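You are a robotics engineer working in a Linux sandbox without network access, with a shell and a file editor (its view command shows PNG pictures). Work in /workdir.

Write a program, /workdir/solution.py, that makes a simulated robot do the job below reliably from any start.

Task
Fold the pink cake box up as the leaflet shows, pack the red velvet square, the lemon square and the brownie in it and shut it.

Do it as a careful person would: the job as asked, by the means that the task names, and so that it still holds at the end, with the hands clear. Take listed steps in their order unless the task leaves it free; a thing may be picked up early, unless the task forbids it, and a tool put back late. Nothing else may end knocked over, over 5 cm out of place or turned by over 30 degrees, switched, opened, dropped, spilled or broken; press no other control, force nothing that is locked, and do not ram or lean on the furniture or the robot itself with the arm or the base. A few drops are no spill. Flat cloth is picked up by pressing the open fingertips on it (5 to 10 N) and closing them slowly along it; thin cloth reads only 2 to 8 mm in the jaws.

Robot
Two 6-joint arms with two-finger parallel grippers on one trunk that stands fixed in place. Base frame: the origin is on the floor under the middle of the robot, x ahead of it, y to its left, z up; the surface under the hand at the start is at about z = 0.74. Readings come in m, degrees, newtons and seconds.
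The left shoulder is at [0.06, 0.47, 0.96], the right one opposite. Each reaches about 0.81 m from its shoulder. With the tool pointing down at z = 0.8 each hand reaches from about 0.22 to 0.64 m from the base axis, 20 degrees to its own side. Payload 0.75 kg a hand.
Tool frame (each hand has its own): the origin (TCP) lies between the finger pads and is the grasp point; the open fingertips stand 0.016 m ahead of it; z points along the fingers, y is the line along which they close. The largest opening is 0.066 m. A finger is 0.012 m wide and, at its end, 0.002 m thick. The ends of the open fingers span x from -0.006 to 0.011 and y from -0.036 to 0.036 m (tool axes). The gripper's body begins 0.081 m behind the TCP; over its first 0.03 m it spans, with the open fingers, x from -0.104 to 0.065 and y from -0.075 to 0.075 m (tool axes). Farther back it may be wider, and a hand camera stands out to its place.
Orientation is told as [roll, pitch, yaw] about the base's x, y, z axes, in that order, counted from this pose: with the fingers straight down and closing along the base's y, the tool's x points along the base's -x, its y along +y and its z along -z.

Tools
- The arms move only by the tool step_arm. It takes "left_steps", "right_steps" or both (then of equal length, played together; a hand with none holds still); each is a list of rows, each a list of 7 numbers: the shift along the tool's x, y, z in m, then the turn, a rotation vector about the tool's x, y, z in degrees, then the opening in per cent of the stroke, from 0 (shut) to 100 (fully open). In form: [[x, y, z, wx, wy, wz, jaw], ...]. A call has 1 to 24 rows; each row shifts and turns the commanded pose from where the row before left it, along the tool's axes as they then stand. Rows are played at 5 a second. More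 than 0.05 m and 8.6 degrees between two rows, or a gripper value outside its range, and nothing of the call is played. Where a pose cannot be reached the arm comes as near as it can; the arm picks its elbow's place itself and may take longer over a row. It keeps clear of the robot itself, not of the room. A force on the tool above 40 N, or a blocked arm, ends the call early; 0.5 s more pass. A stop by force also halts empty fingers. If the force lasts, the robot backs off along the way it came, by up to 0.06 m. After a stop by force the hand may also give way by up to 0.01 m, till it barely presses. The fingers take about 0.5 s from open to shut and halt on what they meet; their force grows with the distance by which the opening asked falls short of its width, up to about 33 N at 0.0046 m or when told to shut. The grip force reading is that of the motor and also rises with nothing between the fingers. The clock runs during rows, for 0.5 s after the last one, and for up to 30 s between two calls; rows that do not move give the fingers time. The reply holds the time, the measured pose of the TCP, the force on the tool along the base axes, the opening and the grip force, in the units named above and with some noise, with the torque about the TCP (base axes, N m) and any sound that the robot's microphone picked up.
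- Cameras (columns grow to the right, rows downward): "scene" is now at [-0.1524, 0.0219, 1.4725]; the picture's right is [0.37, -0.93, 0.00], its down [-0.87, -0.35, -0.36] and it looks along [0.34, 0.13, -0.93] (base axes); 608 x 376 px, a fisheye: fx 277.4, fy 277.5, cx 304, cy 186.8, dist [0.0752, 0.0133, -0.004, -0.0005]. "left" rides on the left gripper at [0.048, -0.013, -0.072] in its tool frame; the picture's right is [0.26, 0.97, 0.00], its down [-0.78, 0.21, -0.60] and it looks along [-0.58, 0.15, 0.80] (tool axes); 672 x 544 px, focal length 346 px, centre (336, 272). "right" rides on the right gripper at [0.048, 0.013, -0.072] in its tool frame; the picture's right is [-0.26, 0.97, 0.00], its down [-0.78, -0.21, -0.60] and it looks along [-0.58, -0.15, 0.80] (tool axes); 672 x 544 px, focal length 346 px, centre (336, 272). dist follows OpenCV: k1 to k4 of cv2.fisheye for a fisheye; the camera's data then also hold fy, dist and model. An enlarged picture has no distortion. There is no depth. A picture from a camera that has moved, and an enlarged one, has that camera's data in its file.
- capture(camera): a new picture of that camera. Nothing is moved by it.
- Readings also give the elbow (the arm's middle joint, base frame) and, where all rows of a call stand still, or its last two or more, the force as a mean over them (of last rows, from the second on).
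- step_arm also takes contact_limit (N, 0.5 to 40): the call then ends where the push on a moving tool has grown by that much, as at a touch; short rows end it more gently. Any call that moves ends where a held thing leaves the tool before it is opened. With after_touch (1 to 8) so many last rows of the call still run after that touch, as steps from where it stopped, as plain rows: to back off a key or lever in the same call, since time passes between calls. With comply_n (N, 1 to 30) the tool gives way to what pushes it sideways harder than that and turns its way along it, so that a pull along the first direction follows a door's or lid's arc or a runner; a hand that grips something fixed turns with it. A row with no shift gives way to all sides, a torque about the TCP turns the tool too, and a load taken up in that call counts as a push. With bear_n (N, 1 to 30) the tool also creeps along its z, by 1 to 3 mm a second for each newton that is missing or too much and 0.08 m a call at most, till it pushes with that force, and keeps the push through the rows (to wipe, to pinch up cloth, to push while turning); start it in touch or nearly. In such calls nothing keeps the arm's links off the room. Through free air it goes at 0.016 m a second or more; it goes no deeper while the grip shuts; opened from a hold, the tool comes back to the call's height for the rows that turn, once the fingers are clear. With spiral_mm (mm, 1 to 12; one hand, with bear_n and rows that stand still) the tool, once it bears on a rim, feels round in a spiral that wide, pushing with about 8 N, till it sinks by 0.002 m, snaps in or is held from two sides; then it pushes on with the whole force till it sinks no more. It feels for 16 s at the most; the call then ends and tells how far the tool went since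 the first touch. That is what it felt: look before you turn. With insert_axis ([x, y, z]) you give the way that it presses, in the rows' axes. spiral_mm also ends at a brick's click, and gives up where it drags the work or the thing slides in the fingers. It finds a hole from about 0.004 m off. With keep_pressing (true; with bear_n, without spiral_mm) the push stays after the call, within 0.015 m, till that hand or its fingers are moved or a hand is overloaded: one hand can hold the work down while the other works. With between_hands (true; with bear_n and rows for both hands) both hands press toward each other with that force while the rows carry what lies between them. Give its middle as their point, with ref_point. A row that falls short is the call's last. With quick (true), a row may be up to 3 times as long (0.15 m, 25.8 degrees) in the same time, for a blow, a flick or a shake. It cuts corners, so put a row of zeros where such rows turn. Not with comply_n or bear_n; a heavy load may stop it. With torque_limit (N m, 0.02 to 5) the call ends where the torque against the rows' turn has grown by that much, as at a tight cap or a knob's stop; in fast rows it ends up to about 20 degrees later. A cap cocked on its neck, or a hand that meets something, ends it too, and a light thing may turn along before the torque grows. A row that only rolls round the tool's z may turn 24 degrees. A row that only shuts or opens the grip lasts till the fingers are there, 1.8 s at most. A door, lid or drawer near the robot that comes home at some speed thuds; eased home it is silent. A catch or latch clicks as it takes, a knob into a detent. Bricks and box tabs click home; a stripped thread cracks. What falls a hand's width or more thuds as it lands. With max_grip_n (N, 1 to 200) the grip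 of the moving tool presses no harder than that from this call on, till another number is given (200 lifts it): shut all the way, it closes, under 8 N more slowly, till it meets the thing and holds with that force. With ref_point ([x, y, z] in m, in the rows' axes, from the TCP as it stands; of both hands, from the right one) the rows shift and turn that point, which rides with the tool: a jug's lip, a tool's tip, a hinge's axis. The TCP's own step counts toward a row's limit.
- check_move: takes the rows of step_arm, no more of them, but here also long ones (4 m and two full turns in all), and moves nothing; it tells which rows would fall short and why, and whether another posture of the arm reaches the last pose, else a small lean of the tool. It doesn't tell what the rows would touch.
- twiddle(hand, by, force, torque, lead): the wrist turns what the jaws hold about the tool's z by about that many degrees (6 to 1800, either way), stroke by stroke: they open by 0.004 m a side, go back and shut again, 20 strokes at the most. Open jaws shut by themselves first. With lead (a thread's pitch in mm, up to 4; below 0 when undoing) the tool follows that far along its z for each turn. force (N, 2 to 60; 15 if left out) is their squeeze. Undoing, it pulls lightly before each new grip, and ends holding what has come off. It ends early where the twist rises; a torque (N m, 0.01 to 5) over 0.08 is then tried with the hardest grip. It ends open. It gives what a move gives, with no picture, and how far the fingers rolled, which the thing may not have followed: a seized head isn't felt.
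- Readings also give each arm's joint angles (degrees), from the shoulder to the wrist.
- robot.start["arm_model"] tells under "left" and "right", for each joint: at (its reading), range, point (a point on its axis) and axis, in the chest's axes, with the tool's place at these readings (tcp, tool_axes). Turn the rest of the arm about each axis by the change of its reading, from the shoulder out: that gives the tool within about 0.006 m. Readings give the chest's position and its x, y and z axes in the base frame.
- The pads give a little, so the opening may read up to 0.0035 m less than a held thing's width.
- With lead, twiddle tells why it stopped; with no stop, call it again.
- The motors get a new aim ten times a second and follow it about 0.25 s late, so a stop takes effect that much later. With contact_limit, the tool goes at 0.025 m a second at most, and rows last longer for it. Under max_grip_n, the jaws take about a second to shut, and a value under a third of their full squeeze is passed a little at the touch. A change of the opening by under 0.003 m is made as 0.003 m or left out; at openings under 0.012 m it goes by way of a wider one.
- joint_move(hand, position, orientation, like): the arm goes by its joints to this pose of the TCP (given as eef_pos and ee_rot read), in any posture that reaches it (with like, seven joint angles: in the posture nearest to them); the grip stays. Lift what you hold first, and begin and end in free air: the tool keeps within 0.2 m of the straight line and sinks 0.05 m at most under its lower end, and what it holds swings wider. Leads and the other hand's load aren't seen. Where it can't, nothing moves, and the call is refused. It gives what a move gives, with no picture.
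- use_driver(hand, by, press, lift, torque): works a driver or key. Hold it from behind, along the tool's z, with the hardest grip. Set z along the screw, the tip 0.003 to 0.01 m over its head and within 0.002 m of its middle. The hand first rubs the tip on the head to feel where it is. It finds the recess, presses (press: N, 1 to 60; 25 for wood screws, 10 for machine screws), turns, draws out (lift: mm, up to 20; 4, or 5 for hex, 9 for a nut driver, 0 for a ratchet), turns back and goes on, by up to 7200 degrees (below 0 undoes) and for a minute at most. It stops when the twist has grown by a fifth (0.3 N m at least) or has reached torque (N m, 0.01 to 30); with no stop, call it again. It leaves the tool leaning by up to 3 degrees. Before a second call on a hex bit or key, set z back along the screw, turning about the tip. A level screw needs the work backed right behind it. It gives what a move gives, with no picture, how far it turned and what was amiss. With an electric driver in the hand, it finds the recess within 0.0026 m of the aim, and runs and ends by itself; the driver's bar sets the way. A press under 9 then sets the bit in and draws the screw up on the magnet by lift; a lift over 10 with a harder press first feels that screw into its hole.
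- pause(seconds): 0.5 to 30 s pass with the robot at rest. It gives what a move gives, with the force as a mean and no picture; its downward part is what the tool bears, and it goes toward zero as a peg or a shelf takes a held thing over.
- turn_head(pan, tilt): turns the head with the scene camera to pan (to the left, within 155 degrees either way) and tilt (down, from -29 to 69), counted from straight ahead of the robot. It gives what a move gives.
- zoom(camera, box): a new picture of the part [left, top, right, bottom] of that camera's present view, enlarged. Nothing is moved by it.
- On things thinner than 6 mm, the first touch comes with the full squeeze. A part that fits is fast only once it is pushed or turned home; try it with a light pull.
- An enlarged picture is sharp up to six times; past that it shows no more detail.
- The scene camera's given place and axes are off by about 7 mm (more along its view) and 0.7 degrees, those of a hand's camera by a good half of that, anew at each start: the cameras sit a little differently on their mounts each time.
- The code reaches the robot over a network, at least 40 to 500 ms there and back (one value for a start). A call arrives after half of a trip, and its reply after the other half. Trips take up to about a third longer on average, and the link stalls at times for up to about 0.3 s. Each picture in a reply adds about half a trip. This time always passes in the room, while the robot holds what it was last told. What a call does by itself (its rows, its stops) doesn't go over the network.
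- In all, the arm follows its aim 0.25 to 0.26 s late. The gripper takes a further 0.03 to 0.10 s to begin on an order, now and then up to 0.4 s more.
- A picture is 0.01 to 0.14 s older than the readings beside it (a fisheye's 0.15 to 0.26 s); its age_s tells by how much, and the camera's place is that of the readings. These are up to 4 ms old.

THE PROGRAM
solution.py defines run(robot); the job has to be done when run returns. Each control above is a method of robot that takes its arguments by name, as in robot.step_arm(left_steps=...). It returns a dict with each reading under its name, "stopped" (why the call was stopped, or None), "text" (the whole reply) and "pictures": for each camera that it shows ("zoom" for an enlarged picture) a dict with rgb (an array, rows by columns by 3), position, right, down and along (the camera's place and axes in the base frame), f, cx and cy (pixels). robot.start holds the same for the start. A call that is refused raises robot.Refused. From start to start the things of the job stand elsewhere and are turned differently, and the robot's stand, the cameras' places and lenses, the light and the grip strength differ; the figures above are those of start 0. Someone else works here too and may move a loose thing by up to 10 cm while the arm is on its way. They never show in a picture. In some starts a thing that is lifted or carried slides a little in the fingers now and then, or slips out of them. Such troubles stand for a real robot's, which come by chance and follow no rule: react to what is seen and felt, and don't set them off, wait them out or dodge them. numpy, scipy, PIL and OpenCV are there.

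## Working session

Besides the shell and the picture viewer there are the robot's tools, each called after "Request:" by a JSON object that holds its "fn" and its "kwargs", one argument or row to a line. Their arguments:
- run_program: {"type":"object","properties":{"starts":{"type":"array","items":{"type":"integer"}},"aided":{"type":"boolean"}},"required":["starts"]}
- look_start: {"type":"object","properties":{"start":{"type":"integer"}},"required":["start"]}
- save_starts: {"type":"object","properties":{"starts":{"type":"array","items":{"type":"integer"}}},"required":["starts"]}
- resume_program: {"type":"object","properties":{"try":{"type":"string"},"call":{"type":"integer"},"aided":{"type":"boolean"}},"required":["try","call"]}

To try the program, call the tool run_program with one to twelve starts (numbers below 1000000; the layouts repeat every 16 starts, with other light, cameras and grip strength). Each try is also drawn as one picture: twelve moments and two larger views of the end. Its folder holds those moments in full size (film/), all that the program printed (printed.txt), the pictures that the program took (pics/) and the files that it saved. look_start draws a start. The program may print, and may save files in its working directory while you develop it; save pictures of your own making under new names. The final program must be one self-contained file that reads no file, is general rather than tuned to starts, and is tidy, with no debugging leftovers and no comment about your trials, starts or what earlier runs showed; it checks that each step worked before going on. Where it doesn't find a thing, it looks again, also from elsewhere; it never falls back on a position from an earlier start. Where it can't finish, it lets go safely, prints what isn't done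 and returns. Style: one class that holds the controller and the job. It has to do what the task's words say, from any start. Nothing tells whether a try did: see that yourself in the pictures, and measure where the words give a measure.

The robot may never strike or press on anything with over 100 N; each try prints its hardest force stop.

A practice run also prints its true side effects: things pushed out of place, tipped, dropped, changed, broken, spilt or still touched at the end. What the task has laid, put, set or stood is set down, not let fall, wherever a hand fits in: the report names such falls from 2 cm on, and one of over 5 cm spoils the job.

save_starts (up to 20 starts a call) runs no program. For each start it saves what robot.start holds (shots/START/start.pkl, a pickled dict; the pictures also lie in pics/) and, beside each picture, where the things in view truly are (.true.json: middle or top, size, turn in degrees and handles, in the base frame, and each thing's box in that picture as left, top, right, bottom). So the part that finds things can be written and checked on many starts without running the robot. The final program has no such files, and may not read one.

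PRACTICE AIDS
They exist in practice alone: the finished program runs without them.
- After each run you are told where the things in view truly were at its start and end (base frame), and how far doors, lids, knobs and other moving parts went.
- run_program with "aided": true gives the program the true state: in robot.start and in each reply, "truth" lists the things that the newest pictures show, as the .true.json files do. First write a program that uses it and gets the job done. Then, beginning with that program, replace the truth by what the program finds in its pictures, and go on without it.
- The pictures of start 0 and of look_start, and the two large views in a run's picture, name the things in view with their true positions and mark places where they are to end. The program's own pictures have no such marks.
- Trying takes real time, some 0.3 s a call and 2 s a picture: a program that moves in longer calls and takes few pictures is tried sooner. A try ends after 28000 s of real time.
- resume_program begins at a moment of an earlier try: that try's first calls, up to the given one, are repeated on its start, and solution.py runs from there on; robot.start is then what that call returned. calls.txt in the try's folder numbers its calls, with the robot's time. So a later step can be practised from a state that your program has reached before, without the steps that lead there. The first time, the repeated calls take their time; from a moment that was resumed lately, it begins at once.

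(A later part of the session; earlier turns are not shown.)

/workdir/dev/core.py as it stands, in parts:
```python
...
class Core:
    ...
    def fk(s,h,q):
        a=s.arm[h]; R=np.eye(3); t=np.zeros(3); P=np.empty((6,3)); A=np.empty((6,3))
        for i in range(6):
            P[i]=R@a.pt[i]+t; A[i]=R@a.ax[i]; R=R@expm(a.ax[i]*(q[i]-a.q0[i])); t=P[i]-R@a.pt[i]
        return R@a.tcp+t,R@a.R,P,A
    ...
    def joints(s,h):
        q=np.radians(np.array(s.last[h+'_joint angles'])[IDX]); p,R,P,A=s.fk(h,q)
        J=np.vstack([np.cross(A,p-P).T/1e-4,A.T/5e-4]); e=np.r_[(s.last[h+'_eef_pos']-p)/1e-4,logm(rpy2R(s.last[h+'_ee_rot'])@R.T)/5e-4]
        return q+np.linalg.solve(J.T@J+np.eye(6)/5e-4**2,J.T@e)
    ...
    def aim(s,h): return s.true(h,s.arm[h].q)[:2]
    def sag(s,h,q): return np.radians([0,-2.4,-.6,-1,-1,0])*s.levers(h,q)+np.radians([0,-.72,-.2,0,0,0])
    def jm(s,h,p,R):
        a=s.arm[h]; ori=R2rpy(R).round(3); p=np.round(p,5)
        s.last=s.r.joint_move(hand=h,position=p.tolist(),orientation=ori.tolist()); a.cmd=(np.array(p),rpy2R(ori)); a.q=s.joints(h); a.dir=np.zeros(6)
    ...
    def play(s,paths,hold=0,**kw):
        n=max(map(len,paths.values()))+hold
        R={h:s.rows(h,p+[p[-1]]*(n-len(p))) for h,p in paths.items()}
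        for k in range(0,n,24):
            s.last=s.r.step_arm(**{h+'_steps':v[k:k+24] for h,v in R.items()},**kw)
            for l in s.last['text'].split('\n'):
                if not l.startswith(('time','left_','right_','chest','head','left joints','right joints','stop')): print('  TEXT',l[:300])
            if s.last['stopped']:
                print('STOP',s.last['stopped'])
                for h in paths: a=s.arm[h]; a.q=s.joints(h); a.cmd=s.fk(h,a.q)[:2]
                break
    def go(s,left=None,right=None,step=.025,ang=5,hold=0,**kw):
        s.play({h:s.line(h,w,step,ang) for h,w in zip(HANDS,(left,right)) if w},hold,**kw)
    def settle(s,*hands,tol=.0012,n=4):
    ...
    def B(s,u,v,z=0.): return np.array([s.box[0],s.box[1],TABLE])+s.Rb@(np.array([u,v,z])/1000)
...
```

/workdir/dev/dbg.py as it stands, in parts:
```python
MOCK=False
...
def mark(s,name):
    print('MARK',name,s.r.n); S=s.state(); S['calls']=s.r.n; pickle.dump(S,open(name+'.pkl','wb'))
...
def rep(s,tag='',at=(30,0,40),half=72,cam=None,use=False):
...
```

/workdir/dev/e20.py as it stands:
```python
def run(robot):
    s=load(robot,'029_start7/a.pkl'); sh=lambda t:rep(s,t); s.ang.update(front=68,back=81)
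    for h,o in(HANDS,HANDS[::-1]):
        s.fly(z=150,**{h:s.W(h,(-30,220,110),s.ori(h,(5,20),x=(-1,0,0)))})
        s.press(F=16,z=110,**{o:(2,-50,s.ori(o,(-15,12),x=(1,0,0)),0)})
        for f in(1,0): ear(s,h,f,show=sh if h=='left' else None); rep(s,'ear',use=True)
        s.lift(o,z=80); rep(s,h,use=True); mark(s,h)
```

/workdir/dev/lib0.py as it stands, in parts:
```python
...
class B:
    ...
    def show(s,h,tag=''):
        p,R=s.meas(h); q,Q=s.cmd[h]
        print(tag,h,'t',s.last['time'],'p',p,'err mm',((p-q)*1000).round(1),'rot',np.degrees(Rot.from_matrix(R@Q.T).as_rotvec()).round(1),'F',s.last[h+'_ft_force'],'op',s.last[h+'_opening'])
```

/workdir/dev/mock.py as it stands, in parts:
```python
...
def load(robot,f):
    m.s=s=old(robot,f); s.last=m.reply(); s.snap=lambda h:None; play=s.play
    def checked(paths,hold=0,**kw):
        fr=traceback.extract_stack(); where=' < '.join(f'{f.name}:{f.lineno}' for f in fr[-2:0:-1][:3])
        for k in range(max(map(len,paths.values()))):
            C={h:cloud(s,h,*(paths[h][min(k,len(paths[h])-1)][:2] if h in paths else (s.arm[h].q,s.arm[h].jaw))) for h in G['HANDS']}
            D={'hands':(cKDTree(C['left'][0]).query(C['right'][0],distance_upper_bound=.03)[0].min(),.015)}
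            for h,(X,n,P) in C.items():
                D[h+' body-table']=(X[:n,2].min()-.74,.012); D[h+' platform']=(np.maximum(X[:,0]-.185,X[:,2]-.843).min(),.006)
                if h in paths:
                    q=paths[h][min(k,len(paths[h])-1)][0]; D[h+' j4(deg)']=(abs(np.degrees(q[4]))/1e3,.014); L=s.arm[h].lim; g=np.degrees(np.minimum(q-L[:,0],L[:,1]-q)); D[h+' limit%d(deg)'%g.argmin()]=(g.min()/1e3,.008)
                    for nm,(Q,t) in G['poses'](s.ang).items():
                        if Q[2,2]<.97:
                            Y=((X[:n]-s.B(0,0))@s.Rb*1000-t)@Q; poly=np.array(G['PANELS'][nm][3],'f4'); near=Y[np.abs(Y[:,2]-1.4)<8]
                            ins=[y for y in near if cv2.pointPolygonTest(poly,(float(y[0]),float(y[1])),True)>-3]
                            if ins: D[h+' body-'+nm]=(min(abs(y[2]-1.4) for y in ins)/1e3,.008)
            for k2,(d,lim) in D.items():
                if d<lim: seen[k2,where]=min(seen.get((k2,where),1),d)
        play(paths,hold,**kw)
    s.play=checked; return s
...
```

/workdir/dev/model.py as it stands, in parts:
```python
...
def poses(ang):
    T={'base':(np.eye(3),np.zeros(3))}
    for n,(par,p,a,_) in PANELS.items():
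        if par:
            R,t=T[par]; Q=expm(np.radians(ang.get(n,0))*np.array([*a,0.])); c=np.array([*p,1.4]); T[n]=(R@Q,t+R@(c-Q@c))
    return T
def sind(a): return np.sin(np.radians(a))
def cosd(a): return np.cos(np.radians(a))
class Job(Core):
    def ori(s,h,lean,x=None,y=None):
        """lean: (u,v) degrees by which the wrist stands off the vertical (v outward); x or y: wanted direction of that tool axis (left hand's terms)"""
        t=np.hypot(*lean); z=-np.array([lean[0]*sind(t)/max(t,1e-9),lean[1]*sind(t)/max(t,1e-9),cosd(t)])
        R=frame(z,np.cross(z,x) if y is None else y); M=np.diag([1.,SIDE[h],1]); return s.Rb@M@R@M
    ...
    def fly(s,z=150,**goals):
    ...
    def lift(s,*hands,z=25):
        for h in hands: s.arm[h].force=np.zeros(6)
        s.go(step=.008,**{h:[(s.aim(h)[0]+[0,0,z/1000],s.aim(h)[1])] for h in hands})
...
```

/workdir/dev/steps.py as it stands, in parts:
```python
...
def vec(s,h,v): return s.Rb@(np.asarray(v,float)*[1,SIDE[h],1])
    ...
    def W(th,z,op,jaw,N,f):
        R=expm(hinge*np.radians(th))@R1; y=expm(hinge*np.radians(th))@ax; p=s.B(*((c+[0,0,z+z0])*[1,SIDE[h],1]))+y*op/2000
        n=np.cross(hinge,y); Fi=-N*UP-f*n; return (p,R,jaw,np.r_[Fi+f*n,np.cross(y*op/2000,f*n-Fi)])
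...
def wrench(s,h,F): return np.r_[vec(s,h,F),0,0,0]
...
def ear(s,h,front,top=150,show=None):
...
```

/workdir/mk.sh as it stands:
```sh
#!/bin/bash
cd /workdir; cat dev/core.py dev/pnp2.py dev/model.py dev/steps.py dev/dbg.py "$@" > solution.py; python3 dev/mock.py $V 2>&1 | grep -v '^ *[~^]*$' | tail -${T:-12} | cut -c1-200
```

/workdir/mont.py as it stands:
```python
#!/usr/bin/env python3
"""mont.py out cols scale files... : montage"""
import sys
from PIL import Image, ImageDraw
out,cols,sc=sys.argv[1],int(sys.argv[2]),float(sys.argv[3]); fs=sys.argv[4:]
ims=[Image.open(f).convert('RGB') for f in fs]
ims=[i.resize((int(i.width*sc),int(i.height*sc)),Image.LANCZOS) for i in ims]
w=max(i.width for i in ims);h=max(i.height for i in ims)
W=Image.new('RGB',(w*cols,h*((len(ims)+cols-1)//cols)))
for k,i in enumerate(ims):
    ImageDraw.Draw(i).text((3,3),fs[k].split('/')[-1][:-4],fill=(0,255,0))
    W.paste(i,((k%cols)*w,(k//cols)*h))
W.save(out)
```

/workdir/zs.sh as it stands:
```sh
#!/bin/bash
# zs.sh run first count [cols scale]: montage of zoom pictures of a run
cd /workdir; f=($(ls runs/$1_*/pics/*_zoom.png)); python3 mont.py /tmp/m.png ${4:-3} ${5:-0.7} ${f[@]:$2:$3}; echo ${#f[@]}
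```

```bash
cd /workdir && sed -i 's/(2,-50,s.ori(o,(-15,12)/(0,-60,s.ori(o,(-16,14)/' dev/e20.py; T=30 ./mk.sh dev/e20.py
```

```text
mock ok 41 calls
CLEAR left platform 6 mm @ fly:242 < ear:325 < run:405
CLEAR hands 4 mm @ go:95 < ear:327 < run:405
CLEAR left body-Lwing 1 mm @ go:95 < ear:327 < run:405
CLEAR hands 7 mm @ go:95 < ear:328 < run:405
CLEAR hands 2 mm @ go:95 < lift:257 < ear:328
CLEAR hands 3 mm @ fly:242 < ear:325 < run:405
CLEAR left body-flap 0 mm @ fly:242 < press:251 < run:404
CLEAR right body-Rwing 0 mm @ go:95 < ear:327 < run:405
CLEAR right body-Rwing 6 mm @ go:95 < ear:328 < run:405
```

Request:
{"fn": "resume_program", "kwargs": {
  "try": "runs/029_start7",
  "call": 150,
  "aided": true
}}

```text
start 7: the program ran to its end; ended at 336 s after 65 calls; force stops 1, the hardest at 40 N; side effects: none; picture: runs/030_start7/film.png
truly, at the start (base frame, m): pink cake box middle [0.347, -0.011, 0.741], turned -82.0 degrees; red velvet square middle [0.338, 0.334, 0.755], turned 145.0 degrees; pink cake box inside top [0.351, -0.011, 0.743], turned -82.0 degrees; lemon square middle [0.418, 0.264, 0.754], turned 124.0 degrees; brownie middle [0.433, -0.307, 0.752], turned -84.0 degrees; pink cake box front wall middle [0.275, -0.021, 0.741], turned to -0.0 degrees (shut 90.0, open 0.0); pink cake box right front ear middle [0.294, -0.144, 0.741], turned to -0.0 degrees (shut 90.0, open 0.0); pink cake box right outer wall middle [0.367, -0.147, 0.741], turned to -0.0 degrees (shut 90.0, open 0.0); pink cake box right wall top middle [0.371, -0.179, 0.741], turned to -0.0 degrees (shut 90.0, open 0.0); pink cake box back wall middle [0.42, -0.001, 0.741], turned to -0.0 degrees (shut 90.0, open 0.0); pink cake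 box right back ear middle [0.436, -0.124, 0.741], turned to 0.0 degrees (shut 90.0, open 0.0); pink cake box left front ear middle [0.259, 0.101, 0.741], turned to -0.0 degrees (shut 90.0, open 0.0); pink cake box right inner wall middle [0.376, -0.211, 0.741], turned to 0.0 degrees (shut 90.0, open 0.0); pink cake box left outer wall middle [0.328, 0.125, 0.741], turned to -0.0 degrees (shut 90.0, open 0.0); pink cake box left back ear middle [0.401, 0.121, 0.741], turned to 0.0 degrees (shut 90.0, open 0.0); pink cake box lid middle [0.491, 0.009, 0.741], turned to -0.0 degrees (shut 90.0, open 0.0)
truly, at the end (base frame, m): pink cake box middle [0.383, -0.041, 0.741], turned -95.0 degrees; red velvet square middle [0.338, 0.334, 0.755], turned 145.0 degrees; pink cake box inside top [0.387, -0.042, 0.743], turned -95.0 degrees; brownie middle [0.433, -0.307, 0.752], turned -84.0 degrees; pink cake box right lid wing middle [0.467, -0.166, 0.828], turned to -3.3 degrees (shut 90.0, open 0.0); pink cake box right front ear middle [0.321, -0.161, 0.767], turned to -0.9 degrees (shut 90.0, open 0.0); pink cake box front wall middle [0.33, -0.037, 0.769], turned to 71.4 degrees (shut 90.0, open 0.0); pink cake box lid middle [0.476, -0.049, 0.829], turned to -0.3 degrees (shut 90.0, open 0.0); pink cake box right back ear middle [0.433, -0.169, 0.764], turned to -6.8 degrees (shut 90.0, open 0.0); pink cake box back wall middle [0.441, -0.046, 0.767], turned to 61.0 degrees (shut 90.0, open 0.0); pink cake box right outer wall middle [0.373, -0.179, 0.742], turned to 0.0 degrees (shut 90.0, open 0.0); pink cake box tuck flap middle [0.509, -0.051, 0.888], turned to 0.2 degrees (shut 90.0, open 0.0); pink cake box right wall top middle [0.37, -0.211, 0.742], turned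 to 0.5 degrees (shut 90.0, open 0.0); pink cake box right inner wall middle [0.367, -0.242, 0.742], turned to 0.4 degrees (shut 90.0, open 0.0); pink cake box left lid wing middle [0.485, 0.068, 0.829], turned to -0.6 degrees (shut 90.0, open 0.0); pink cake box left front ear middle [0.341, 0.086, 0.767], turned to 0.9 degrees (shut 90.0, open 0.0)
truly, parts that move: pink cake box front wall turns from 90 (shut) to 0 (open) degrees: -0 at the start, -0 to 91.1 on the way, 71.4 at the end; pink cake box right front ear turns from 90 (shut) to 0 (open) degrees: -0 at the start, -1 to -0 on the way, -0.9 at the end; pink cake box right outer wall turns from 90 (shut) to 0 (open) degrees: -0 at the start, -0 to 3.1 on the way, 0 at the end; pink cake box right wall top turns from 90 (shut) to 0 (open) degrees: -0 at the start, -0 to 0.5 on the way, 0.5 at the end; pink cake box back wall turns from 90 (shut) to 0 (open) degrees: -0 at the start, -0 to 91.5 on the way, 61 at the end; pink cake box right back ear turns from 90 (shut) to 0 (open) degrees: 0 at the start, -18.1 to 0.1 on the way, -6.8 at the end; pink cake box left front ear turns from 90 (shut) to 0 (open) degrees: -0 at the start, -1 to 10.1 on the way, 0.9 at the end; pink cake box right inner wall turns from 90 (shut) to 0 (open) degrees: 0 at the start, 0 to 0.4 on the way, 0.4 at the end
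STOP stopped in row 17 (left hand): the force on the tool passed its limit at 40 N (the readings are from after the stop); the commanded pose is now the measured one
at | front60 back80 Lbear-7 Rbear-7 | d 5.0 2.9 1.1 tilt 0 | l0,0,0 r6,-1,3
45 | front91 back78 Lfear9 Lbear-7 Rbear-7 | d 8.1 -0.3 -1.0 tilt 0 | l8,1,6 r7,-1,3
90 | front88 back77 Lfear6 Lbear-7 Rbear-7 | d 12.2 -12.9 -6.0 tilt 0 | l3,-1,6 r7,-2,3
135 | front70 back76 Lbear-7 Rbear-7 | d 20.3 -35.6 -11.4 tilt 0 | l-3,-4,6 r6,-1,3
150 | front70 back76 Lbear-7 Rbear-7 | d 20.3 -35.6 -11.3 tilt 0 | l-3,-4,5 r6,-1,3
off | front72 back76 Lbear-7 Rbear-7 | d 19.3 -36.8 -13.6 tilt 0 | l4,-1,12 r6,-1,3
ear | front72 back76 Lbear-7 Rbear-7 | d 19.3 -36.8 -13.6 tilt 0 | l4,-1,12 r6,-1,3
at | front72 back60 Lbear-7 | d -1.9 -0.3 -1.3 tilt 0 | l5,-2,10 r6,-1,3
45 | front72 back63 Lbear-7 | d -2.6 -0.6 -1.7 tilt 0 | l-1,-11,18 r6,-1,3
90 | front71 back63 Lbear-7 | d -2.6 -0.6 -1.7 tilt 0 | l4,-10,19 r6,-1,3
135 | front71 back63 Lbear-7 | d -2.6 -0.6 -1.7 tilt 0 | l8,-1,10 r6,0,3
150 | front71 back63 Lbear-7 | d -2.6 -0.6 -1.7 tilt 0 | l11,2,10 r6,-1,3
off | front71 back63 Lbear-7 | d -2.7 -0.6 -1.8 tilt 0 | l4,1,14 r5,0,3
ear | front71 back63 Lbear-7 | d -2.7 -0.6 -1.8 tilt 0 | l4,1,14 r5,0,3
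left | front71 back63 Lbear-7 Rwing3 | d 0.0 0.1 0.0 tilt 0 | l6,0,16 r11,9,48
MARK left 189
ear | front71 back63 Lbear-7 Rbear-7 Rwing3 | d -0.2 3.2 0.1 tilt 0 | l-1,4,-1 r11,8,31
ear | front71 back61 Lbear-7 Rbear-7 Rwing-3 | d -0.0 0.0 0.0 tilt 0 | l-1,4,-1 r11,8,34
right | front71 back61 Rbear-7 Rwing-3 | d -1.0 0.9 -0.1 tilt 0 | l1,-5,16 r12,8,36
MARK right 215
```

```bash
cd /workdir && n=$(ls runs/030_start7/pics/*_zoom.png | wc -l); ./zs.sh 030 $((n-18)) 9 3 0.62
```

```text
19
```

View /tmp/m.png

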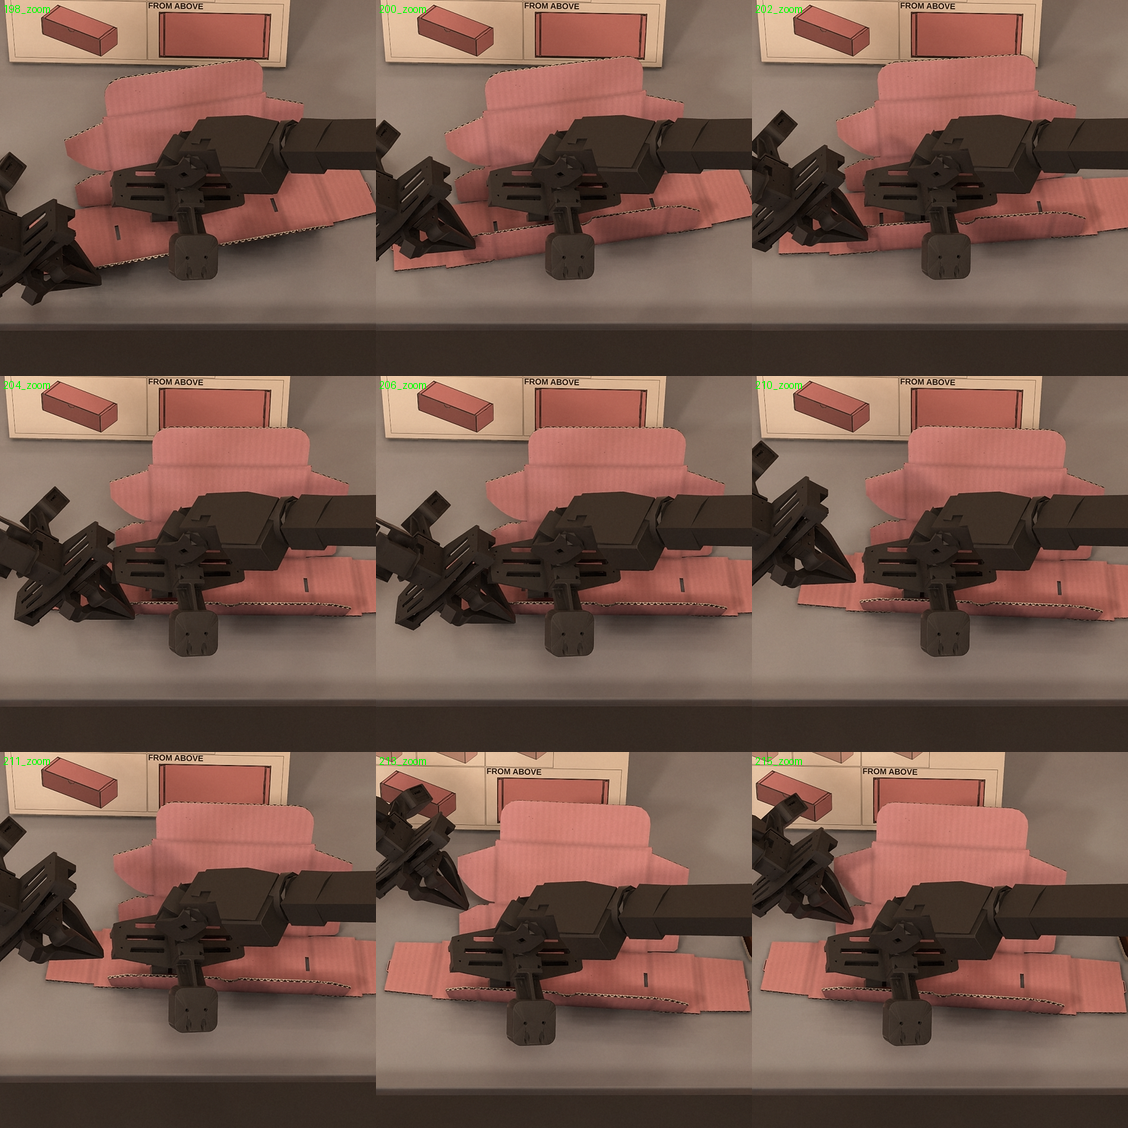

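```bash
cd /workdir
python3 - <<'E'
p='dev/core.py'; t=open(p).read()
t=t.replace("""                for h in paths: a=s.arm[h]; a.q=s.joints(h); a.cmd=s.fk(h,a.q)[:2]
                break
""","""                for h in HANDS: a=s.arm[h]; a.q=s.joints(h); a.cmd=s.fk(h,a.q-s.sag(h,a.q))[:2]; a.force=np.zeros(6)
                raise RuntimeError('stopped')
    def resync(s,h):
        a=s.arm[h]; q=a.q; s.jm(h,*s.fk(h,q-s.sag(h,q))[:2]); a.q=q; a.ff={d:d*np.radians([.14,1.0,.4,.15,.2,.15]) for d in(1,-1)}
""")
open(p,'w').write(t)
p='dev/steps.py'; t=open(p).read()
t=t[:t.index('def ear')]+'''def ear(s,h,front,top=135,show=None):
    g=-1 if front else 1; wall='front' if front else 'back'; th=s.ang[wall]
    def G(e,r=29,gap=0,z=18):
        Q,t=poses({wall:th+6*cosd(e)*(gap==0)})[wall]; R=s.ori(h,(np.interp(e,[0,70,150],[6,6,10] if front else [12,0,-8]),42),x=(-1,0,0))
        n=Q@[0,-sind(e),cosd(e)]; p=Q@(np.array([g*(44+z),105+r*cosd(e),1.4+r*sind(e)]))+t-n*(1.4+gap)
        return s.W(h,p,R,0,n*[1,1,0])+(wrench(s,h,n*2.5*(gap==0)*min(1,e/15)),)
    s.fly(z=70,**{h:G(0,56,20)[:3]}); s.go(**{h:[G(0,29,16)]},step=.01); show and show('at')
    for A in((0,15,30,45),(60,75,90),(105,120,top)):
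        s.go(**{h:[G(a) for a in A]},step=.005,hold=1); show and show(A[-1])
    s.go(**{h:[G(a)[:3]+(FREE,) for a in(120,105,90,75)]+[G(65,29,8),G(65,45,45)]},step=.008); show and show('off')
def home(s,*hands):
    for h in hands: s.arm[h].force=FREE
    s.fly(z=90,**{h:s.W(h,(-20,270,130),s.ori(h,(5,10),x=(1,0,0))) for h in hands})
def hold(s,o,v=30,F=16):
    """both fingertips bear on the floor between the standing walls"""
    R=s.ori(o,(-16,0),x=(1,0,0)); W=lambda z,v=v:s.W(o,(2-.25*z,v,z),R,100)
    s.fly(z=90,**{o:W(85,230)}); s.go(**{o:[W(85),W(14)]},step=.02,hold=1); s.settle(o,tol=.002); s.go(**{o:[W(3.5),W(3.5)+(np.r_[0,0,-F,0,0,0],)]},step=.004,hold=2)
    return lambda:s.go(**{o:[W(4)+(FREE,),W(20),W(85),W(85,230)]},step=.02)
'''
open(p,'w').write(t)
p='dev/mock.py'; t=open(p).read()
t=t.replace("Y=((X[:n]-s.B(0,0))","Y=((X[:None if 'fly' in where else n]-s.B(0,0))").replace("m.s=s=old(robot,f);","m.s=s=old(robot,f); s.resync=lambda h:None;")
open(p,'w').write(t)
E
cat > dev/e20.py <<'E'
def run(robot):
    s=load(robot,'029_start7/a.pkl'); sh=lambda t:rep(s,t); s.ang.update(front=68,back=81)
    home(s,*HANDS); s.resync('left'); s.resync('right'); rep(s,'home',use=True); mark(s,'a')
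    for h,o in(HANDS,HANDS[::-1]):
        off=hold(s,o)
        for f in(1,0): ear(s,h,f,show=sh if h=='left' else None); rep(s,'ear',use=True)
        off(); home(s,*HANDS); rep(s,h,use=True); mark(s,h)
E
T=30 ./mk.sh dev/e20.py
```

```text
mock ok 39 calls
CLEAR left j4(deg) 13 mm @ fly:244 < home:333 < run:412
CLEAR right limit5(deg) 5 mm @ fly:244 < home:333 < run:412
CLEAR right limit5(deg) 5 mm @ fly:244 < hold:337 < run:414
CLEAR left platform 5 mm @ fly:244 < ear:327 < run:415
CLEAR left body-Lwing 1 mm @ go:97 < ear:329 < run:415
CLEAR left body-Lwing 1 mm @ go:97 < ear:330 < run:415
CLEAR right limit5(deg) 5 mm @ fly:244 < home:333 < run:416
CLEAR right limit5(deg) 5 mm @ fly:244 < ear:327 < run:415
CLEAR right body-Rwing 0 mm @ go:97 < ear:329 < run:415
CLEAR right body-Rwing 3 mm @ go:97 < ear:330 < run:415
```

```bash
cd /workdir && python3 - <<'E'
p='dev/steps.py'; t=open(p).read()
t=t.replace("s.ori(h,(5,10),x=(1,0,0))","s.ori(h,(5,10),x=(-1,0,0))")
t=t.replace("R=s.ori(o,(-16,0),x=(1,0,0)); W=lambda z,v=v:s.W(o,(2-.25*z,v,z),R,100)","W=lambda z,v=v:s.W(o,(2-.25*z,v,z),s.ori(o,(-16,0),x=(1,.6*(v>200),0)),100)")
open(p,'w').write(t)
E
T=30 ./mk.sh dev/e20.py
```

```text
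mock ok 36 calls
CLEAR left j4(deg) 13 mm @ fly:244 < home:333 < run:412
CLEAR left platform 5 mm @ fly:244 < ear:327 < run:415
CLEAR left body-Lwing 1 mm @ go:97 < ear:329 < run:415
CLEAR left body-Lwing 1 mm @ go:97 < ear:330 < run:415
CLEAR right body-Rwing 0 mm @ go:97 < ear:329 < run:415
CLEAR right body-Rwing 3 mm @ go:97 < ear:330 < run:415
```

Request:
{"fn": "resume_program", "kwargs": {
  "try": "runs/029_start7",
  "call": 150,
  "aided": true
}}

```text
start 7: the program ran to its end; ended at 343 s after 62 calls; force stops 0; side effects: none; picture: runs/031_start7/film.png
truly, at the start (base frame, m): pink cake box middle [0.347, -0.011, 0.741], turned -82.0 degrees; red velvet square middle [0.338, 0.334, 0.755], turned 145.0 degrees; pink cake box inside top [0.351, -0.011, 0.743], turned -82.0 degrees; lemon square middle [0.418, 0.264, 0.754], turned 124.0 degrees; brownie middle [0.433, -0.307, 0.752], turned -84.0 degrees; pink cake box front wall middle [0.275, -0.021, 0.741], turned to -0.0 degrees (shut 90.0, open 0.0); pink cake box right front ear middle [0.294, -0.144, 0.741], turned to -0.0 degrees (shut 90.0, open 0.0); pink cake box right outer wall middle [0.367, -0.147, 0.741], turned to -0.0 degrees (shut 90.0, open 0.0); pink cake box right wall top middle [0.371, -0.179, 0.741], turned to -0.0 degrees (shut 90.0, open 0.0); pink cake box back wall middle [0.42, -0.001, 0.741], turned to -0.0 degrees (shut 90.0, open 0.0); pink cake box right back ear middle [0.436, -0.124, 0.741], turned to 0.0 degrees (shut 90.0, open 0.0); pink cake box left front ear middle [0.259, 0.101, 0.741], turned to -0.0 degrees (shut 90.0, open 0.0); pink cake box right inner wall middle [0.376, -0.211, 0.741], turned to 0.0 degrees (shut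 90.0, open 0.0); pink cake box left outer wall middle [0.328, 0.125, 0.741], turned to -0.0 degrees (shut 90.0, open 0.0); pink cake box left back ear middle [0.401, 0.121, 0.741], turned to 0.0 degrees (shut 90.0, open 0.0); pink cake box lid middle [0.491, 0.009, 0.741], turned to -0.0 degrees (shut 90.0, open 0.0)
truly, at the end (base frame, m): pink cake box middle [0.381, -0.011, 0.741], turned -83.0 degrees; red velvet square middle [0.338, 0.334, 0.755], turned 145.0 degrees; pink cake box inside top [0.384, -0.011, 0.743], turned -83.0 degrees; lemon square middle [0.399, 0.245, 0.754], turned 142.0 degrees; brownie middle [0.433, -0.307, 0.752], turned -84.0 degrees; pink cake box right inner wall middle [0.405, -0.211, 0.743], turned to 0.4 degrees (shut 90.0, open 0.0); pink cake box left inner wall middle [0.356, 0.189, 0.742], turned to 0.1 degrees (shut 90.0, open 0.0); pink cake box right wall top middle [0.402, -0.18, 0.742], turned to 0.5 degrees (shut 90.0, open 0.0); pink cake box left wall top middle [0.359, 0.158, 0.742], turned to 0.2 degrees (shut 90.0, open 0.0); pink cake box left lid wing middle [0.431, 0.113, 0.839], turned to 16.2 degrees (shut 90.0, open 0.0); pink cake box right lid wing middle [0.465, -0.119, 0.838], turned to 3.1 degrees (shut 90.0, open 0.0); pink cake box right outer wall middle [0.398, -0.147, 0.742], turned to 0.4 degrees (shut 90.0, open 0.0); pink cake box right front ear middle [0.355, -0.124, 0.774], turned to 77.8 degrees (shut 90.0, open 0.0); pink cake box left outer wall middle [0.363, 0.125, 0.742], turned to 0.0 degrees (shut 90.0, open 0.0); pink cake box left back ear middle [0.404, 0.111, 0.772], turned to 47.0 degrees (shut 90.0, open 0.0); pink cake box left front ear middle [0.328, 0.091, 0.774], turned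 to 82.4 degrees (shut 90.0, open 0.0)
truly, parts that move: pink cake box front wall turns from 90 (shut) to 0 (open) degrees: -0 at the start, -0 to 75.6 on the way, 63.4 at the end; pink cake box right front ear turns from 90 (shut) to 0 (open) degrees: -0 at the start, -0.9 to 150.7 on the way, 77.8 at the end; pink cake box right outer wall turns from 90 (shut) to 0 (open) degrees: -0 at the start, -0 to 0.6 on the way, 0.4 at the end; pink cake box right wall top turns from 90 (shut) to 0 (open) degrees: -0 at the start, -0 to 0.5 on the way, 0.5 at the end; pink cake box back wall turns from 90 (shut) to 0 (open) degrees: -0 at the start, -0 to 91.9 on the way, 73.7 at the end; pink cake box right back ear turns from 90 (shut) to 0 (open) degrees: 0 at the start, -6.8 to 126.1 on the way, 63.2 at the end; pink cake box left front ear turns from 90 (shut) to 0 (open) degrees: -0 at the start, -0.9 to 157.4 on the way, 82.4 at the end; pink cake box right inner wall turns from 90 (shut) to 0 (open) degrees: 0 at the start, 0 to 0.4 on the way, 0.4 at the end
home | front68 back81 Lbear-7 Rwing3 | d -0.1 -0.2 -0.1 tilt 0 | l-2,0,-1 r-1,0,0
MARK a 155
at | front68 back81 Lbear-7 Rbear-7 | d 2.3 2.5 -0.1 tilt 0 | l-5,5,-9 r-3,0,2
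45 | front69 back81 Lfear43 Lbear-7 Rbear-7 | d 2.3 2.5 -0.1 tilt 0 | l4,6,-7 r-3,0,2
90 | front64 back81 lid2 Lfear86 Lbear-7 Rbear-7 | d 2.3 2.3 -0.1 tilt 0 | l-4,1,-8 r-3,0,2
135 | front63 back81 Lfear157 Lbear-7 Rbear-7 | d 2.3 2.4 -0.1 tilt 0 | l-7,3,-8 r-3,0,1
off | front63 back81 Lfear82 Lbear-7 Rbear-7 | d 2.3 2.4 -0.1 tilt 0 | l-5,4,-8 r-3,0,2
ear | front63 back81 Lfear82 Lbear-7 Rbear-7 | d 2.3 2.4 -0.1 tilt 0 | l-5,4,-8 r-3,0,2
at | front63 back81 Lbear-7 Rbear-7 | d 0.0 0.1 -0.0 tilt 0 | l-2,3,-5 r-3,0,1
45 | front63 back91 Lfear82 Lbear53 Lwing3 Rbear-7 | d 0.1 0.2 -0.0 tilt 0 | l-10,-2,-8 r-3,0,1
90 | front63 back92 lid3 Lfear82 Lbear80 Lwing21 Rbear-7 | d 0.0 0.2 -0.1 tilt 0 | l-3,5,-9 r-3,0,1
135 | front63 back90 lid8 Lfear82 Lbear91 Lwing30 Rbear-7 | d 8.1 -3.4 -4.3 tilt 0 | l9,16,-8 r1,-3,1
off | front63 back81 Lfear82 Lbear47 Lwing16 Rbear-7 | d 8.0 -3.4 -4.1 tilt 0 | l-6,2,-10 r1,-3,1
ear | front63 back81 Lfear82 Lbear47 Lwing16 Rbear-7 | d 8.0 -3.4 -4.1 tilt 0 | l-6,2,-10 r1,-3,1
left | front64 back81 lid2 Lfear82 Lbear47 Lwing16 Rwing3 | d 1.5 -0.2 0.1 tilt 0 | l-4,2,-6 r-3,0,-5
MARK left 188
ear | front63 back80 Lfear82 Lbear47 Rfear78 Rbear-7 | d 0.9 -1.1 0.3 tilt 0 | l-3,2,0 r-2,0,-3
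ear | front63 back74 Lfear82 Lbear47 Rfear78 Rbear63 Rwing3 | d 0.0 -0.1 -0.1 tilt 0 | l-3,2,0 r-2,-1,-4
right | front63 back74 Lfear82 Lbear47 Lwing16 Rfear78 Rwing3 | d 0.1 -0.0 0.2 tilt 0 | l-1,0,2 r-2,-1,-2
MARK right 212
```

```bash
cd /workdir
cat >> dev/steps.py <<'E'
def edgelift(s,h,top=50,show=None):
    R=s.ori(h,(0,14),x=(1,.15,0)); W=lambda v,z,F=(0,0,0):s.W(h,(-20,v,z),R,60,(0,-1,0),1)+(wrench(s,h,F),)
    s.fly(z=70,**{h:W(234,8)[:3]}); s.settle(h)
    s.go(**{h:[W(233,0),W(232,0,(0,0,-2)),W(227,0,(0,-2,-2)),W(227,0,(0,-7,0))]},step=.003,hold=1); show and show('in')
    for A in np.array_split(np.arange(3,top+1,3),3):
        s.go(**{h:[W(108+119*cosd(a),119*sind(a)-a*.05,(0,-6*cosd(a)-1.5*sind(a),1.5*cosd(a)-3*sind(a))) for a in A]},step=.005); show and show(A[-1])
    s.go(**{h:[W(108+119*cosd(a),119*sind(a)-4) for a in(35,25)]+[W(240,40),W(240,70)]},step=.015); show and show('off')
def sidewall(s,h,a0,show=None):
    def G(a,b,gap=0,r=36):
        Q,t=poses(dict(Louter=a,Ltop=b/2,Linner=b/2))['Linner']; p=Q@[0,173+r,-gap]+t; n=Q[:,2]
        R=s.ori(h,(np.interp(b,[110,170],[0,-10]),np.interp(b,[12,90,130,170],[36,24,14,0])),x=(1,.15*(b<20),0)); l=np.radians(np.interp(b,[12,90,130,170],[36,24,14,0]))
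        op=np.interp(b,[50,85],[0,1])*min(66,(np.interp(b,[90,120,180],[116,112,110])-p[1])/np.cos(l)); k=np.interp(b,[50,130],[-2.2,0])
        y=R[:,1]*np.sign(R[:,1]@vec(s,h,(0,1,0))); return (s.B(*(p*[1,SIDE[h],1]))+y*(op/2-k)/1000,R,op/.66,wrench(s,h,n*(gap==0)*np.interp(b,[12,25,110,150],[1.5,4.5,4.5,1])))
    s.fly(z=70,**{h:G(a0,0,14,68)[:3]}); s.settle(h); s.go(**{h:[G(a0,0,12,44),G(a0,0,1,44)]},step=.008); show and show('under')
    for A in([(a,12,0,np.interp(a,[a0,70],[44,36])) for a in np.linspace(a0+10,60,4)],[(75,12),(90,12)],[(92,b) for b in(30,45,60)],[(92,b) for b in(75,90)],[(91,b) for b in(105,120)],[(90,b) for b in(135,150)],[(90,b) for b in(165,180)]):
        s.go(**{h:[G(*a) for a in A]},step=.006,hold=1); show and show('%d,%d'%A[-1][:2])
    p,R=s.aim(h); s.go(**{h:[(p,R,0,FREE)]},hold=6,max_grip_n=20); show and show('squeeze')
    s.go(**{h:[(p,R,30)]},hold=3); show and show('open'); s.lift(h,z=60); show and show('off')
E
cat > dev/e21.py <<'E'
def run(robot):
    s=load(robot,'031_start7/right.pkl'); sh=lambda t:rep(s,t,at=(0,-120,40),half=55); h,o='right','left'
    off=hold(s,o); edgelift(s,h,show=sh); mark(s,'a')
    sidewall(s,h,18 if MOCK else s.ang['Router'],show=sh); mark(s,'b')
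    off(); home(s,*HANDS); rep(s,h,use=True); mark(s,'c')
E
T=30 ./mk.sh dev/e21.py
```

```text
CLEAR right limit5(deg) 2 mm @ go:97 < sidewall:354 < run:431
Traceback (most recent call last):
  File "/workdir/dev/mock.py", line 43, in <module>
    try: G['run'](m); print('mock ok',m.n,'calls')
  File "/workdir/solution.py", line 431, in run
    sidewall(s,h,18 if MOCK else s.ang['Router'],show=sh); mark(s,'b')
  File "/workdir/solution.py", line 354, in sidewall
    s.go(**{h:[G(*a) for a in A]},step=.006,hold=1); show and show('%d,%d'%A[-1][:2])
  File "/workdir/solution.py", line 97, in go
    s.play({h:s.line(h,w,step,ang) for h,w in zip(HANDS,(left,right)) if w},hold,**kw)
  File "/workdir/solution.py", line 70, in line
    if e>.003: raise RuntimeError(f'unreachable {h} {e:.3f} {np.degrees(q).round(0)}')
RuntimeError: unreachable right 0.004 [ 28.  22. 111.  51.  44. 173.]
```

```bash
cd /workdir && python3 - <<'E'
p='dev/steps.py'; t=open(p).read()
t=t.replace("R=s.ori(h,(0,14),x=(1,.15,0))","R=s.ori(h,(0,14),x=(-1,0,0))")
t=t.replace("R=s.ori(h,(np.interp(b,[110,170],[0,-10]),np.interp(b,[12,90,130,170],[36,24,14,0])),x=(1,.15*(b<20),0)); l=np.radians(np.interp(b,[12,90,130,170],[36,24,14,0]))",
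"l=np.interp(b,[12,90,130,170],[36,24,14,4]); R=s.ori(h,(np.interp(b,[110,170],[0,-14]),l),x=(-1,0,0)); l=np.radians(l)")
open(p,'w').write(t)
E
T=30 ./mk.sh dev/e21.py
```

```text
mock ok 24 calls
CLEAR hands 2 mm @ go:97 < sidewall:354 < run:431
CLEAR right body-flap 0 mm @ go:97 < sidewall:354 < run:431
CLEAR hands 2 mm @ go:97 < sidewall:355 < run:431
CLEAR right body-flap 2 mm @ go:97 < sidewall:355 < run:431
CLEAR hands 2 mm @ go:97 < sidewall:356 < run:431
CLEAR right body-flap 2 mm @ go:97 < sidewall:356 < run:431
CLEAR hands 4 mm @ go:97 < lift:259 < sidewall:356
CLEAR right body-flap 0 mm @ go:97 < lift:259 < sidewall:356
CLEAR hands 4 mm @ go:97 < <lambda>:338 < run:432
```

Request:
{"fn": "resume_program", "kwargs": {
  "try": "runs/031_start7",
  "call": 212,
  "aided": true
}}

```text
start 7: the program crashed; ended at 394 s after 32 calls; force stops 1, the hardest at 49 N; side effects: cake box is still touched; cake box right inner is still touched; picture: runs/032_start7/film.png
truly, at the start (base frame, m): pink cake box middle [0.347, -0.011, 0.741], turned -82.0 degrees; red velvet square middle [0.338, 0.334, 0.755], turned 145.0 degrees; pink cake box inside top [0.351, -0.011, 0.743], turned -82.0 degrees; lemon square middle [0.418, 0.264, 0.754], turned 124.0 degrees; brownie middle [0.433, -0.307, 0.752], turned -84.0 degrees; pink cake box front wall middle [0.275, -0.021, 0.741], turned to -0.0 degrees (shut 90.0, open 0.0); pink cake box right front ear middle [0.294, -0.144, 0.741], turned to -0.0 degrees (shut 90.0, open 0.0); pink cake box right outer wall middle [0.367, -0.147, 0.741], turned to -0.0 degrees (shut 90.0, open 0.0); pink cake box right wall top middle [0.371, -0.179, 0.741], turned to -0.0 degrees (shut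 90.0, open 0.0); pink cake box back wall middle [0.42, -0.001, 0.741], turned to -0.0 degrees (shut 90.0, open 0.0); pink cake box right back ear middle [0.436, -0.124, 0.741], turned to 0.0 degrees (shut 90.0, open 0.0); pink cake box left front ear middle [0.259, 0.101, 0.741], turned to -0.0 degrees (shut 90.0, open 0.0); pink cake box right inner wall middle [0.376, -0.211, 0.741], turned to 0.0 degrees (shut 90.0, open 0.0); pink cake box left outer wall middle [0.328, 0.125, 0.741], turned to -0.0 degrees (shut 90.0, open 0.0); pink cake box left back ear middle [0.401, 0.121, 0.741], turned to 0.0 degrees (shut 90.0, open 0.0); pink cake box lid middle [0.491, 0.009, 0.741], turned to -0.0 degrees (shut 90.0, open 0.0)
truly, at the end (base frame, m): pink cake box middle [0.381, -0.01, 0.741], turned -83.0 degrees; red velvet square middle [0.338, 0.334, 0.755], turned 145.0 degrees; pink cake box inside top [0.385, -0.01, 0.743], turned -83.0 degrees; lemon square middle [0.399, 0.245, 0.754], turned 142.0 degrees; brownie middle [0.433, -0.307, 0.752], turned -84.0 degrees; pink cake box right inner wall middle [0.393, -0.109, 0.798], turned to 30.0 degrees (shut 90.0, open 0.0); pink cake box right wall top middle [0.397, -0.14, 0.796], turned to 84.1 degrees (shut 90.0, open 0.0); pink cake box front wall middle [0.324, -0.017, 0.767], turned to 63.4 degrees (shut 90.0, open 0.0); pink cake box right outer wall middle [0.396, -0.13, 0.768], turned to 64.3 degrees (shut 90.0, open 0.0); pink cake box right front ear middle [0.355, -0.123, 0.774], turned to 77.8 degrees (shut 90.0, open 0.0); pink cake box right back ear middle [0.431, -0.114, 0.774], turned to 77.5 degrees (shut 90.0, open 0.0); pink cake box back wall middle [0.434, -0.003, 0.769], turned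 to 69.2 degrees (shut 90.0, open 0.0); pink cake box left front ear middle [0.328, 0.091, 0.774], turned to 82.4 degrees (shut 90.0, open 0.0); pink cake box right lid wing middle [0.472, -0.117, 0.836], turned to 3.1 degrees (shut 90.0, open 0.0); pink cake box left back ear middle [0.406, 0.112, 0.772], turned to 47.0 degrees (shut 90.0, open 0.0); pink cake box left outer wall middle [0.363, 0.126, 0.742], turned to 0.0 degrees (shut 90.0, open 0.0)
truly, parts that move: pink cake box front wall turns from 90 (shut) to 0 (open) degrees: -0 at the start, -0 to 75.6 on the way, 63.4 at the end; pink cake box right front ear turns from 90 (shut) to 0 (open) degrees: -0 at the start, -0.9 to 150.7 on the way, 77.8 at the end; pink cake box right outer wall turns from 90 (shut) to 0 (open) degrees: -0 at the start, -0 to 88.4 on the way, 64.3 at the end; pink cake box right wall top turns from 90 (shut) to 0 (open) degrees: -0 at the start, -0 to 84.1 on the way, 84.1 at the end; pink cake box back wall turns from 90 (shut) to 0 (open) degrees: -0 at the start, -0 to 91.9 on the way, 69.2 at the end; pink cake box right back ear turns from 90 (shut) to 0 (open) degrees: 0 at the start, -6.8 to 126.1 on the way, 77.5 at the end; pink cake box left front ear turns from 90 (shut) to 0 (open) degrees: -0 at the start, -0.9 to 157.4 on the way, 82.4 at the end; pink cake box right inner wall turns from 90 (shut) to 0 (open) degrees: 0 at the start, 0 to 37.6 on the way, 30 at the end
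in | front63 back74 Lfear82 Lbear47 Rfear78 Rbear63 | d -0.4 0.2 0.0 tilt 0 | l-1,1,-1 r-4,3,0
18 | front63 back74 Lfear82 Lbear47 Rfear78 Rbear63 Router4 Rtop14 Rinner29 | d -0.6 1.2 -0.1 tilt 0 | l-1,1,0 r-6,15,5
33 | front63 back74 Lfear82 Lbear47 Rfear78 Rbear63 Rwing3 Router22 Rtop12 Rinner26 | d -0.6 1.1 -0.1 tilt 0 | l-1,1,0 r-9,16,3
48 | front63 back73 lid2 Lfear82 Lbear47 Rfear78 Rbear64 Rwing3 Router39 Rtop10 Rinner23 | d -0.6 1.2 -0.1 tilt 0 | l-1,1,0 r-10,14,1
off | front63 back73 Lfear82 Lbear47 Rfear78 Rbear63 Router15 Rinner12 | d -0.6 1.1 -0.2 tilt 0 | l-1,1,0 r-2,0,0
MARK a 230
under | front63 back73 Lfear82 Lbear47 Rfear78 Rbear63 Router15 Rinner12 | d -0.6 1.0 -0.2 tilt 0 | l-1,1,-1 r-2,-2,-1
60,12 | front63 back70 Lfear82 Lbear47 Rfear78 Rbear70 Rwing3 Router50 Rtop11 Rinner24 | d -0.5 1.0 -0.1 tilt 0 | l-1,1,-1 r-3,3,2
90,12 | front63 back70 Lfear82 Lbear47 Rfear84 Rbear85 Rwing3 Router80 Rtop9 Rinner22 | d -0.5 0.9 -0.1 tilt 0 | l-1,1,-1 r-4,1,0
92,60 | front63 back70 Lfear82 Lbear47 Rfear88 Rbear89 Rwing3 Router88 Rtop28 Rinner38 | d -0.5 0.9 -0.1 tilt 0 | l-1,1,-1 r-7,2,-1
92,90 | front63 back70 Lfear82 Lbear47 Rfear78 Rbear78 Rwing3 Router65 Rtop82 Rinner33 | d -0.6 0.8 -0.1 tilt 0 | l-1,1,-1 r-8,13,17
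STOP stopped in row 5 (right hand): the force on the tool passed its limit at 49 N (the readings are from after the stop); the commanded pose is now the measured one
Traceback (most recent call last):
  File "solution.py", line 431, in run
    sidewall(s,h,18 if MOCK else s.ang['Router'],show=sh); mark(s,'b')
    ~~~~~~~~^^^^^^^^^^^^^^^^^^^^^^^^^^^^^^^^^^^^^^^^^^^^^
  File "solution.py", line 354, in sidewall
    s.go(**{h:[G(*a) for a in A]},step=.006,hold=1); show and show('%d,%d'%A[-1][:2])
    ~~~~^^^^^^^^^^^^^^^^^^^^^^^^^^^^^^^^^^^^^^^^^^^
  File "solution.py", line 97, in go
    s.play({h:s.line(h,w,step,ang) for h,w in zip(HANDS,(left,right)) if w},hold,**kw)
    ~~~~~~^^^^^^^^^^^^^^^^^^^^^^^^^^^^^^^^^^^^^^^^^^^^^^^^^^^^^^^^^^^^^^^^^^^^^^^^^^^^
  File "solution.py", line 93, in play
    raise RuntimeError('stopped')
RuntimeError: stopped
```

```bash
cd /workdir && n=$(ls runs/032_start7/pics/*_zoom.png | wc -l); ./zs.sh 032 $((n-4)) 4 2 0.9
```

```text
11
```

View /tmp/m.png

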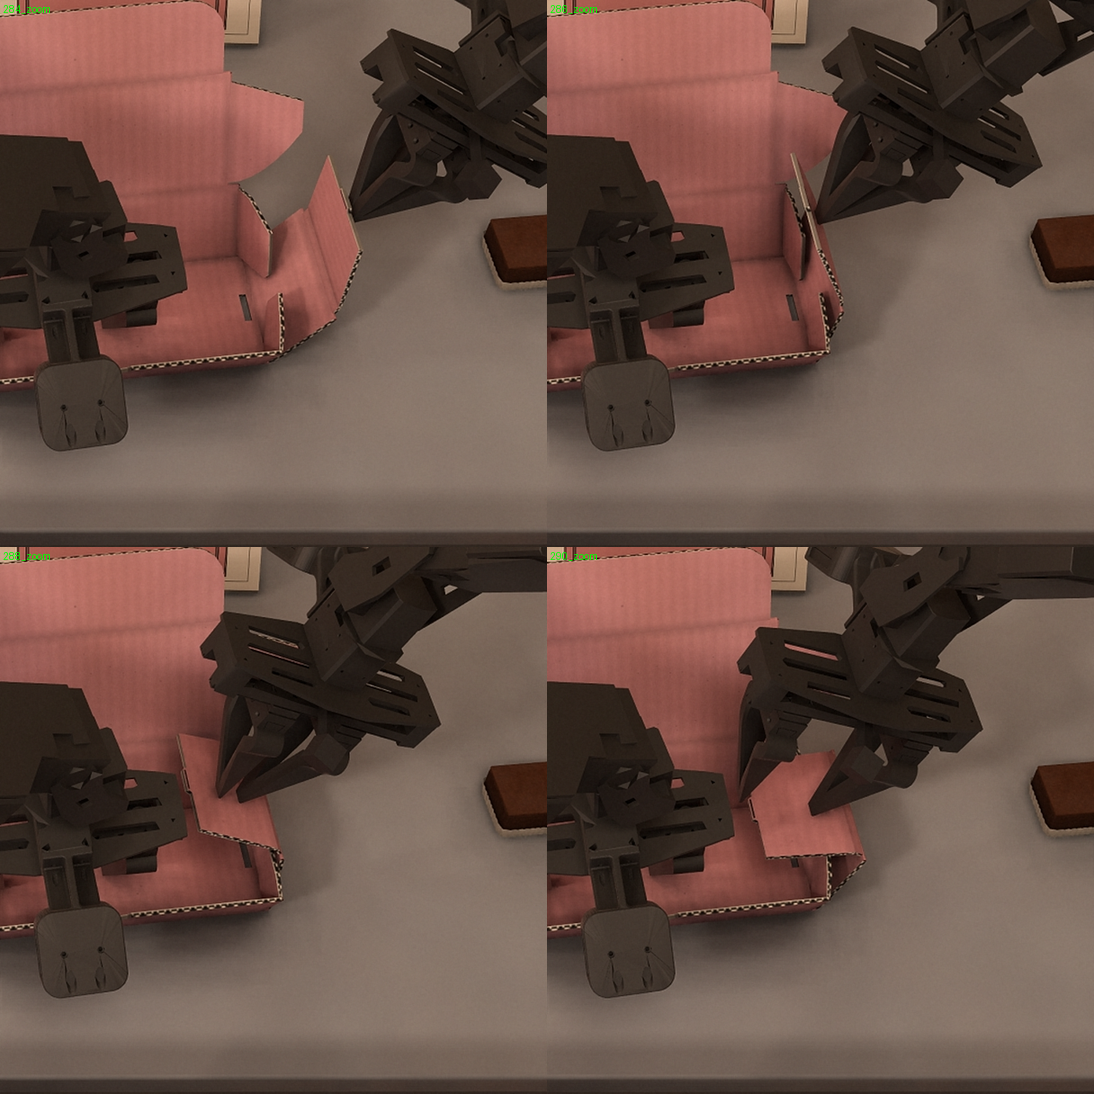

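```bash
cd /workdir && python3 - <<'E'
p='dev/steps.py'; t=open(p).read()
t=t.replace("l=np.interp(b,[12,90,130,170],[36,24,14,4])","l=np.interp(b,[12,90,130,170],[36,28,16,4])")
t=t.replace("op=np.interp(b,[50,85],[0,1])*min(66,(np.interp(b,[90,120,180],[116,112,110])-p[1])/np.cos(l)); k=np.interp(b,[50,130],[-2.2,0])",
"op=(b>20)*min(66,(np.interp(b,[30,60,90,120,180],[132,122,113,111,110])-p[1])/np.cos(l)); k=np.interp(b,[50,130],[2.2,0])")
t=t.replace("y*(op/2-k)/1000","y*(op/2+k)/1000").replace("[1.5,4.5,4.5,1]","[1.5,3,3,1]").replace("[(92,b) for b in(30,45,60)]","[(92,b) for b in(21,30,45,60)]").replace("def hold(s,o,v=30","def hold(s,o,v=52")
open(p,'w').write(t)
E
sed -i "s/edgelift(s,h,show=sh); mark/edgelift(s,h); sh('lift'); mark/" dev/e21.py; T=30 ./mk.sh dev/e21.py
```

```text
mock ok 24 calls
CLEAR right body-flap 0 mm @ go:97 < sidewall:354 < run:431
CLEAR hands 12 mm @ go:97 < sidewall:354 < run:431
CLEAR hands 13 mm @ go:97 < sidewall:355 < run:431
CLEAR right body-flap 2 mm @ go:97 < sidewall:355 < run:431
CLEAR hands 13 mm @ go:97 < sidewall:356 < run:431
CLEAR right body-flap 2 mm @ go:97 < sidewall:356 < run:431
CLEAR hands 15 mm @ go:97 < lift:259 < sidewall:356
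CLEAR right body-flap 0 mm @ go:97 < lift:259 < sidewall:356
CLEAR hands 14 mm @ go:97 < <lambda>:338 < run:432
```

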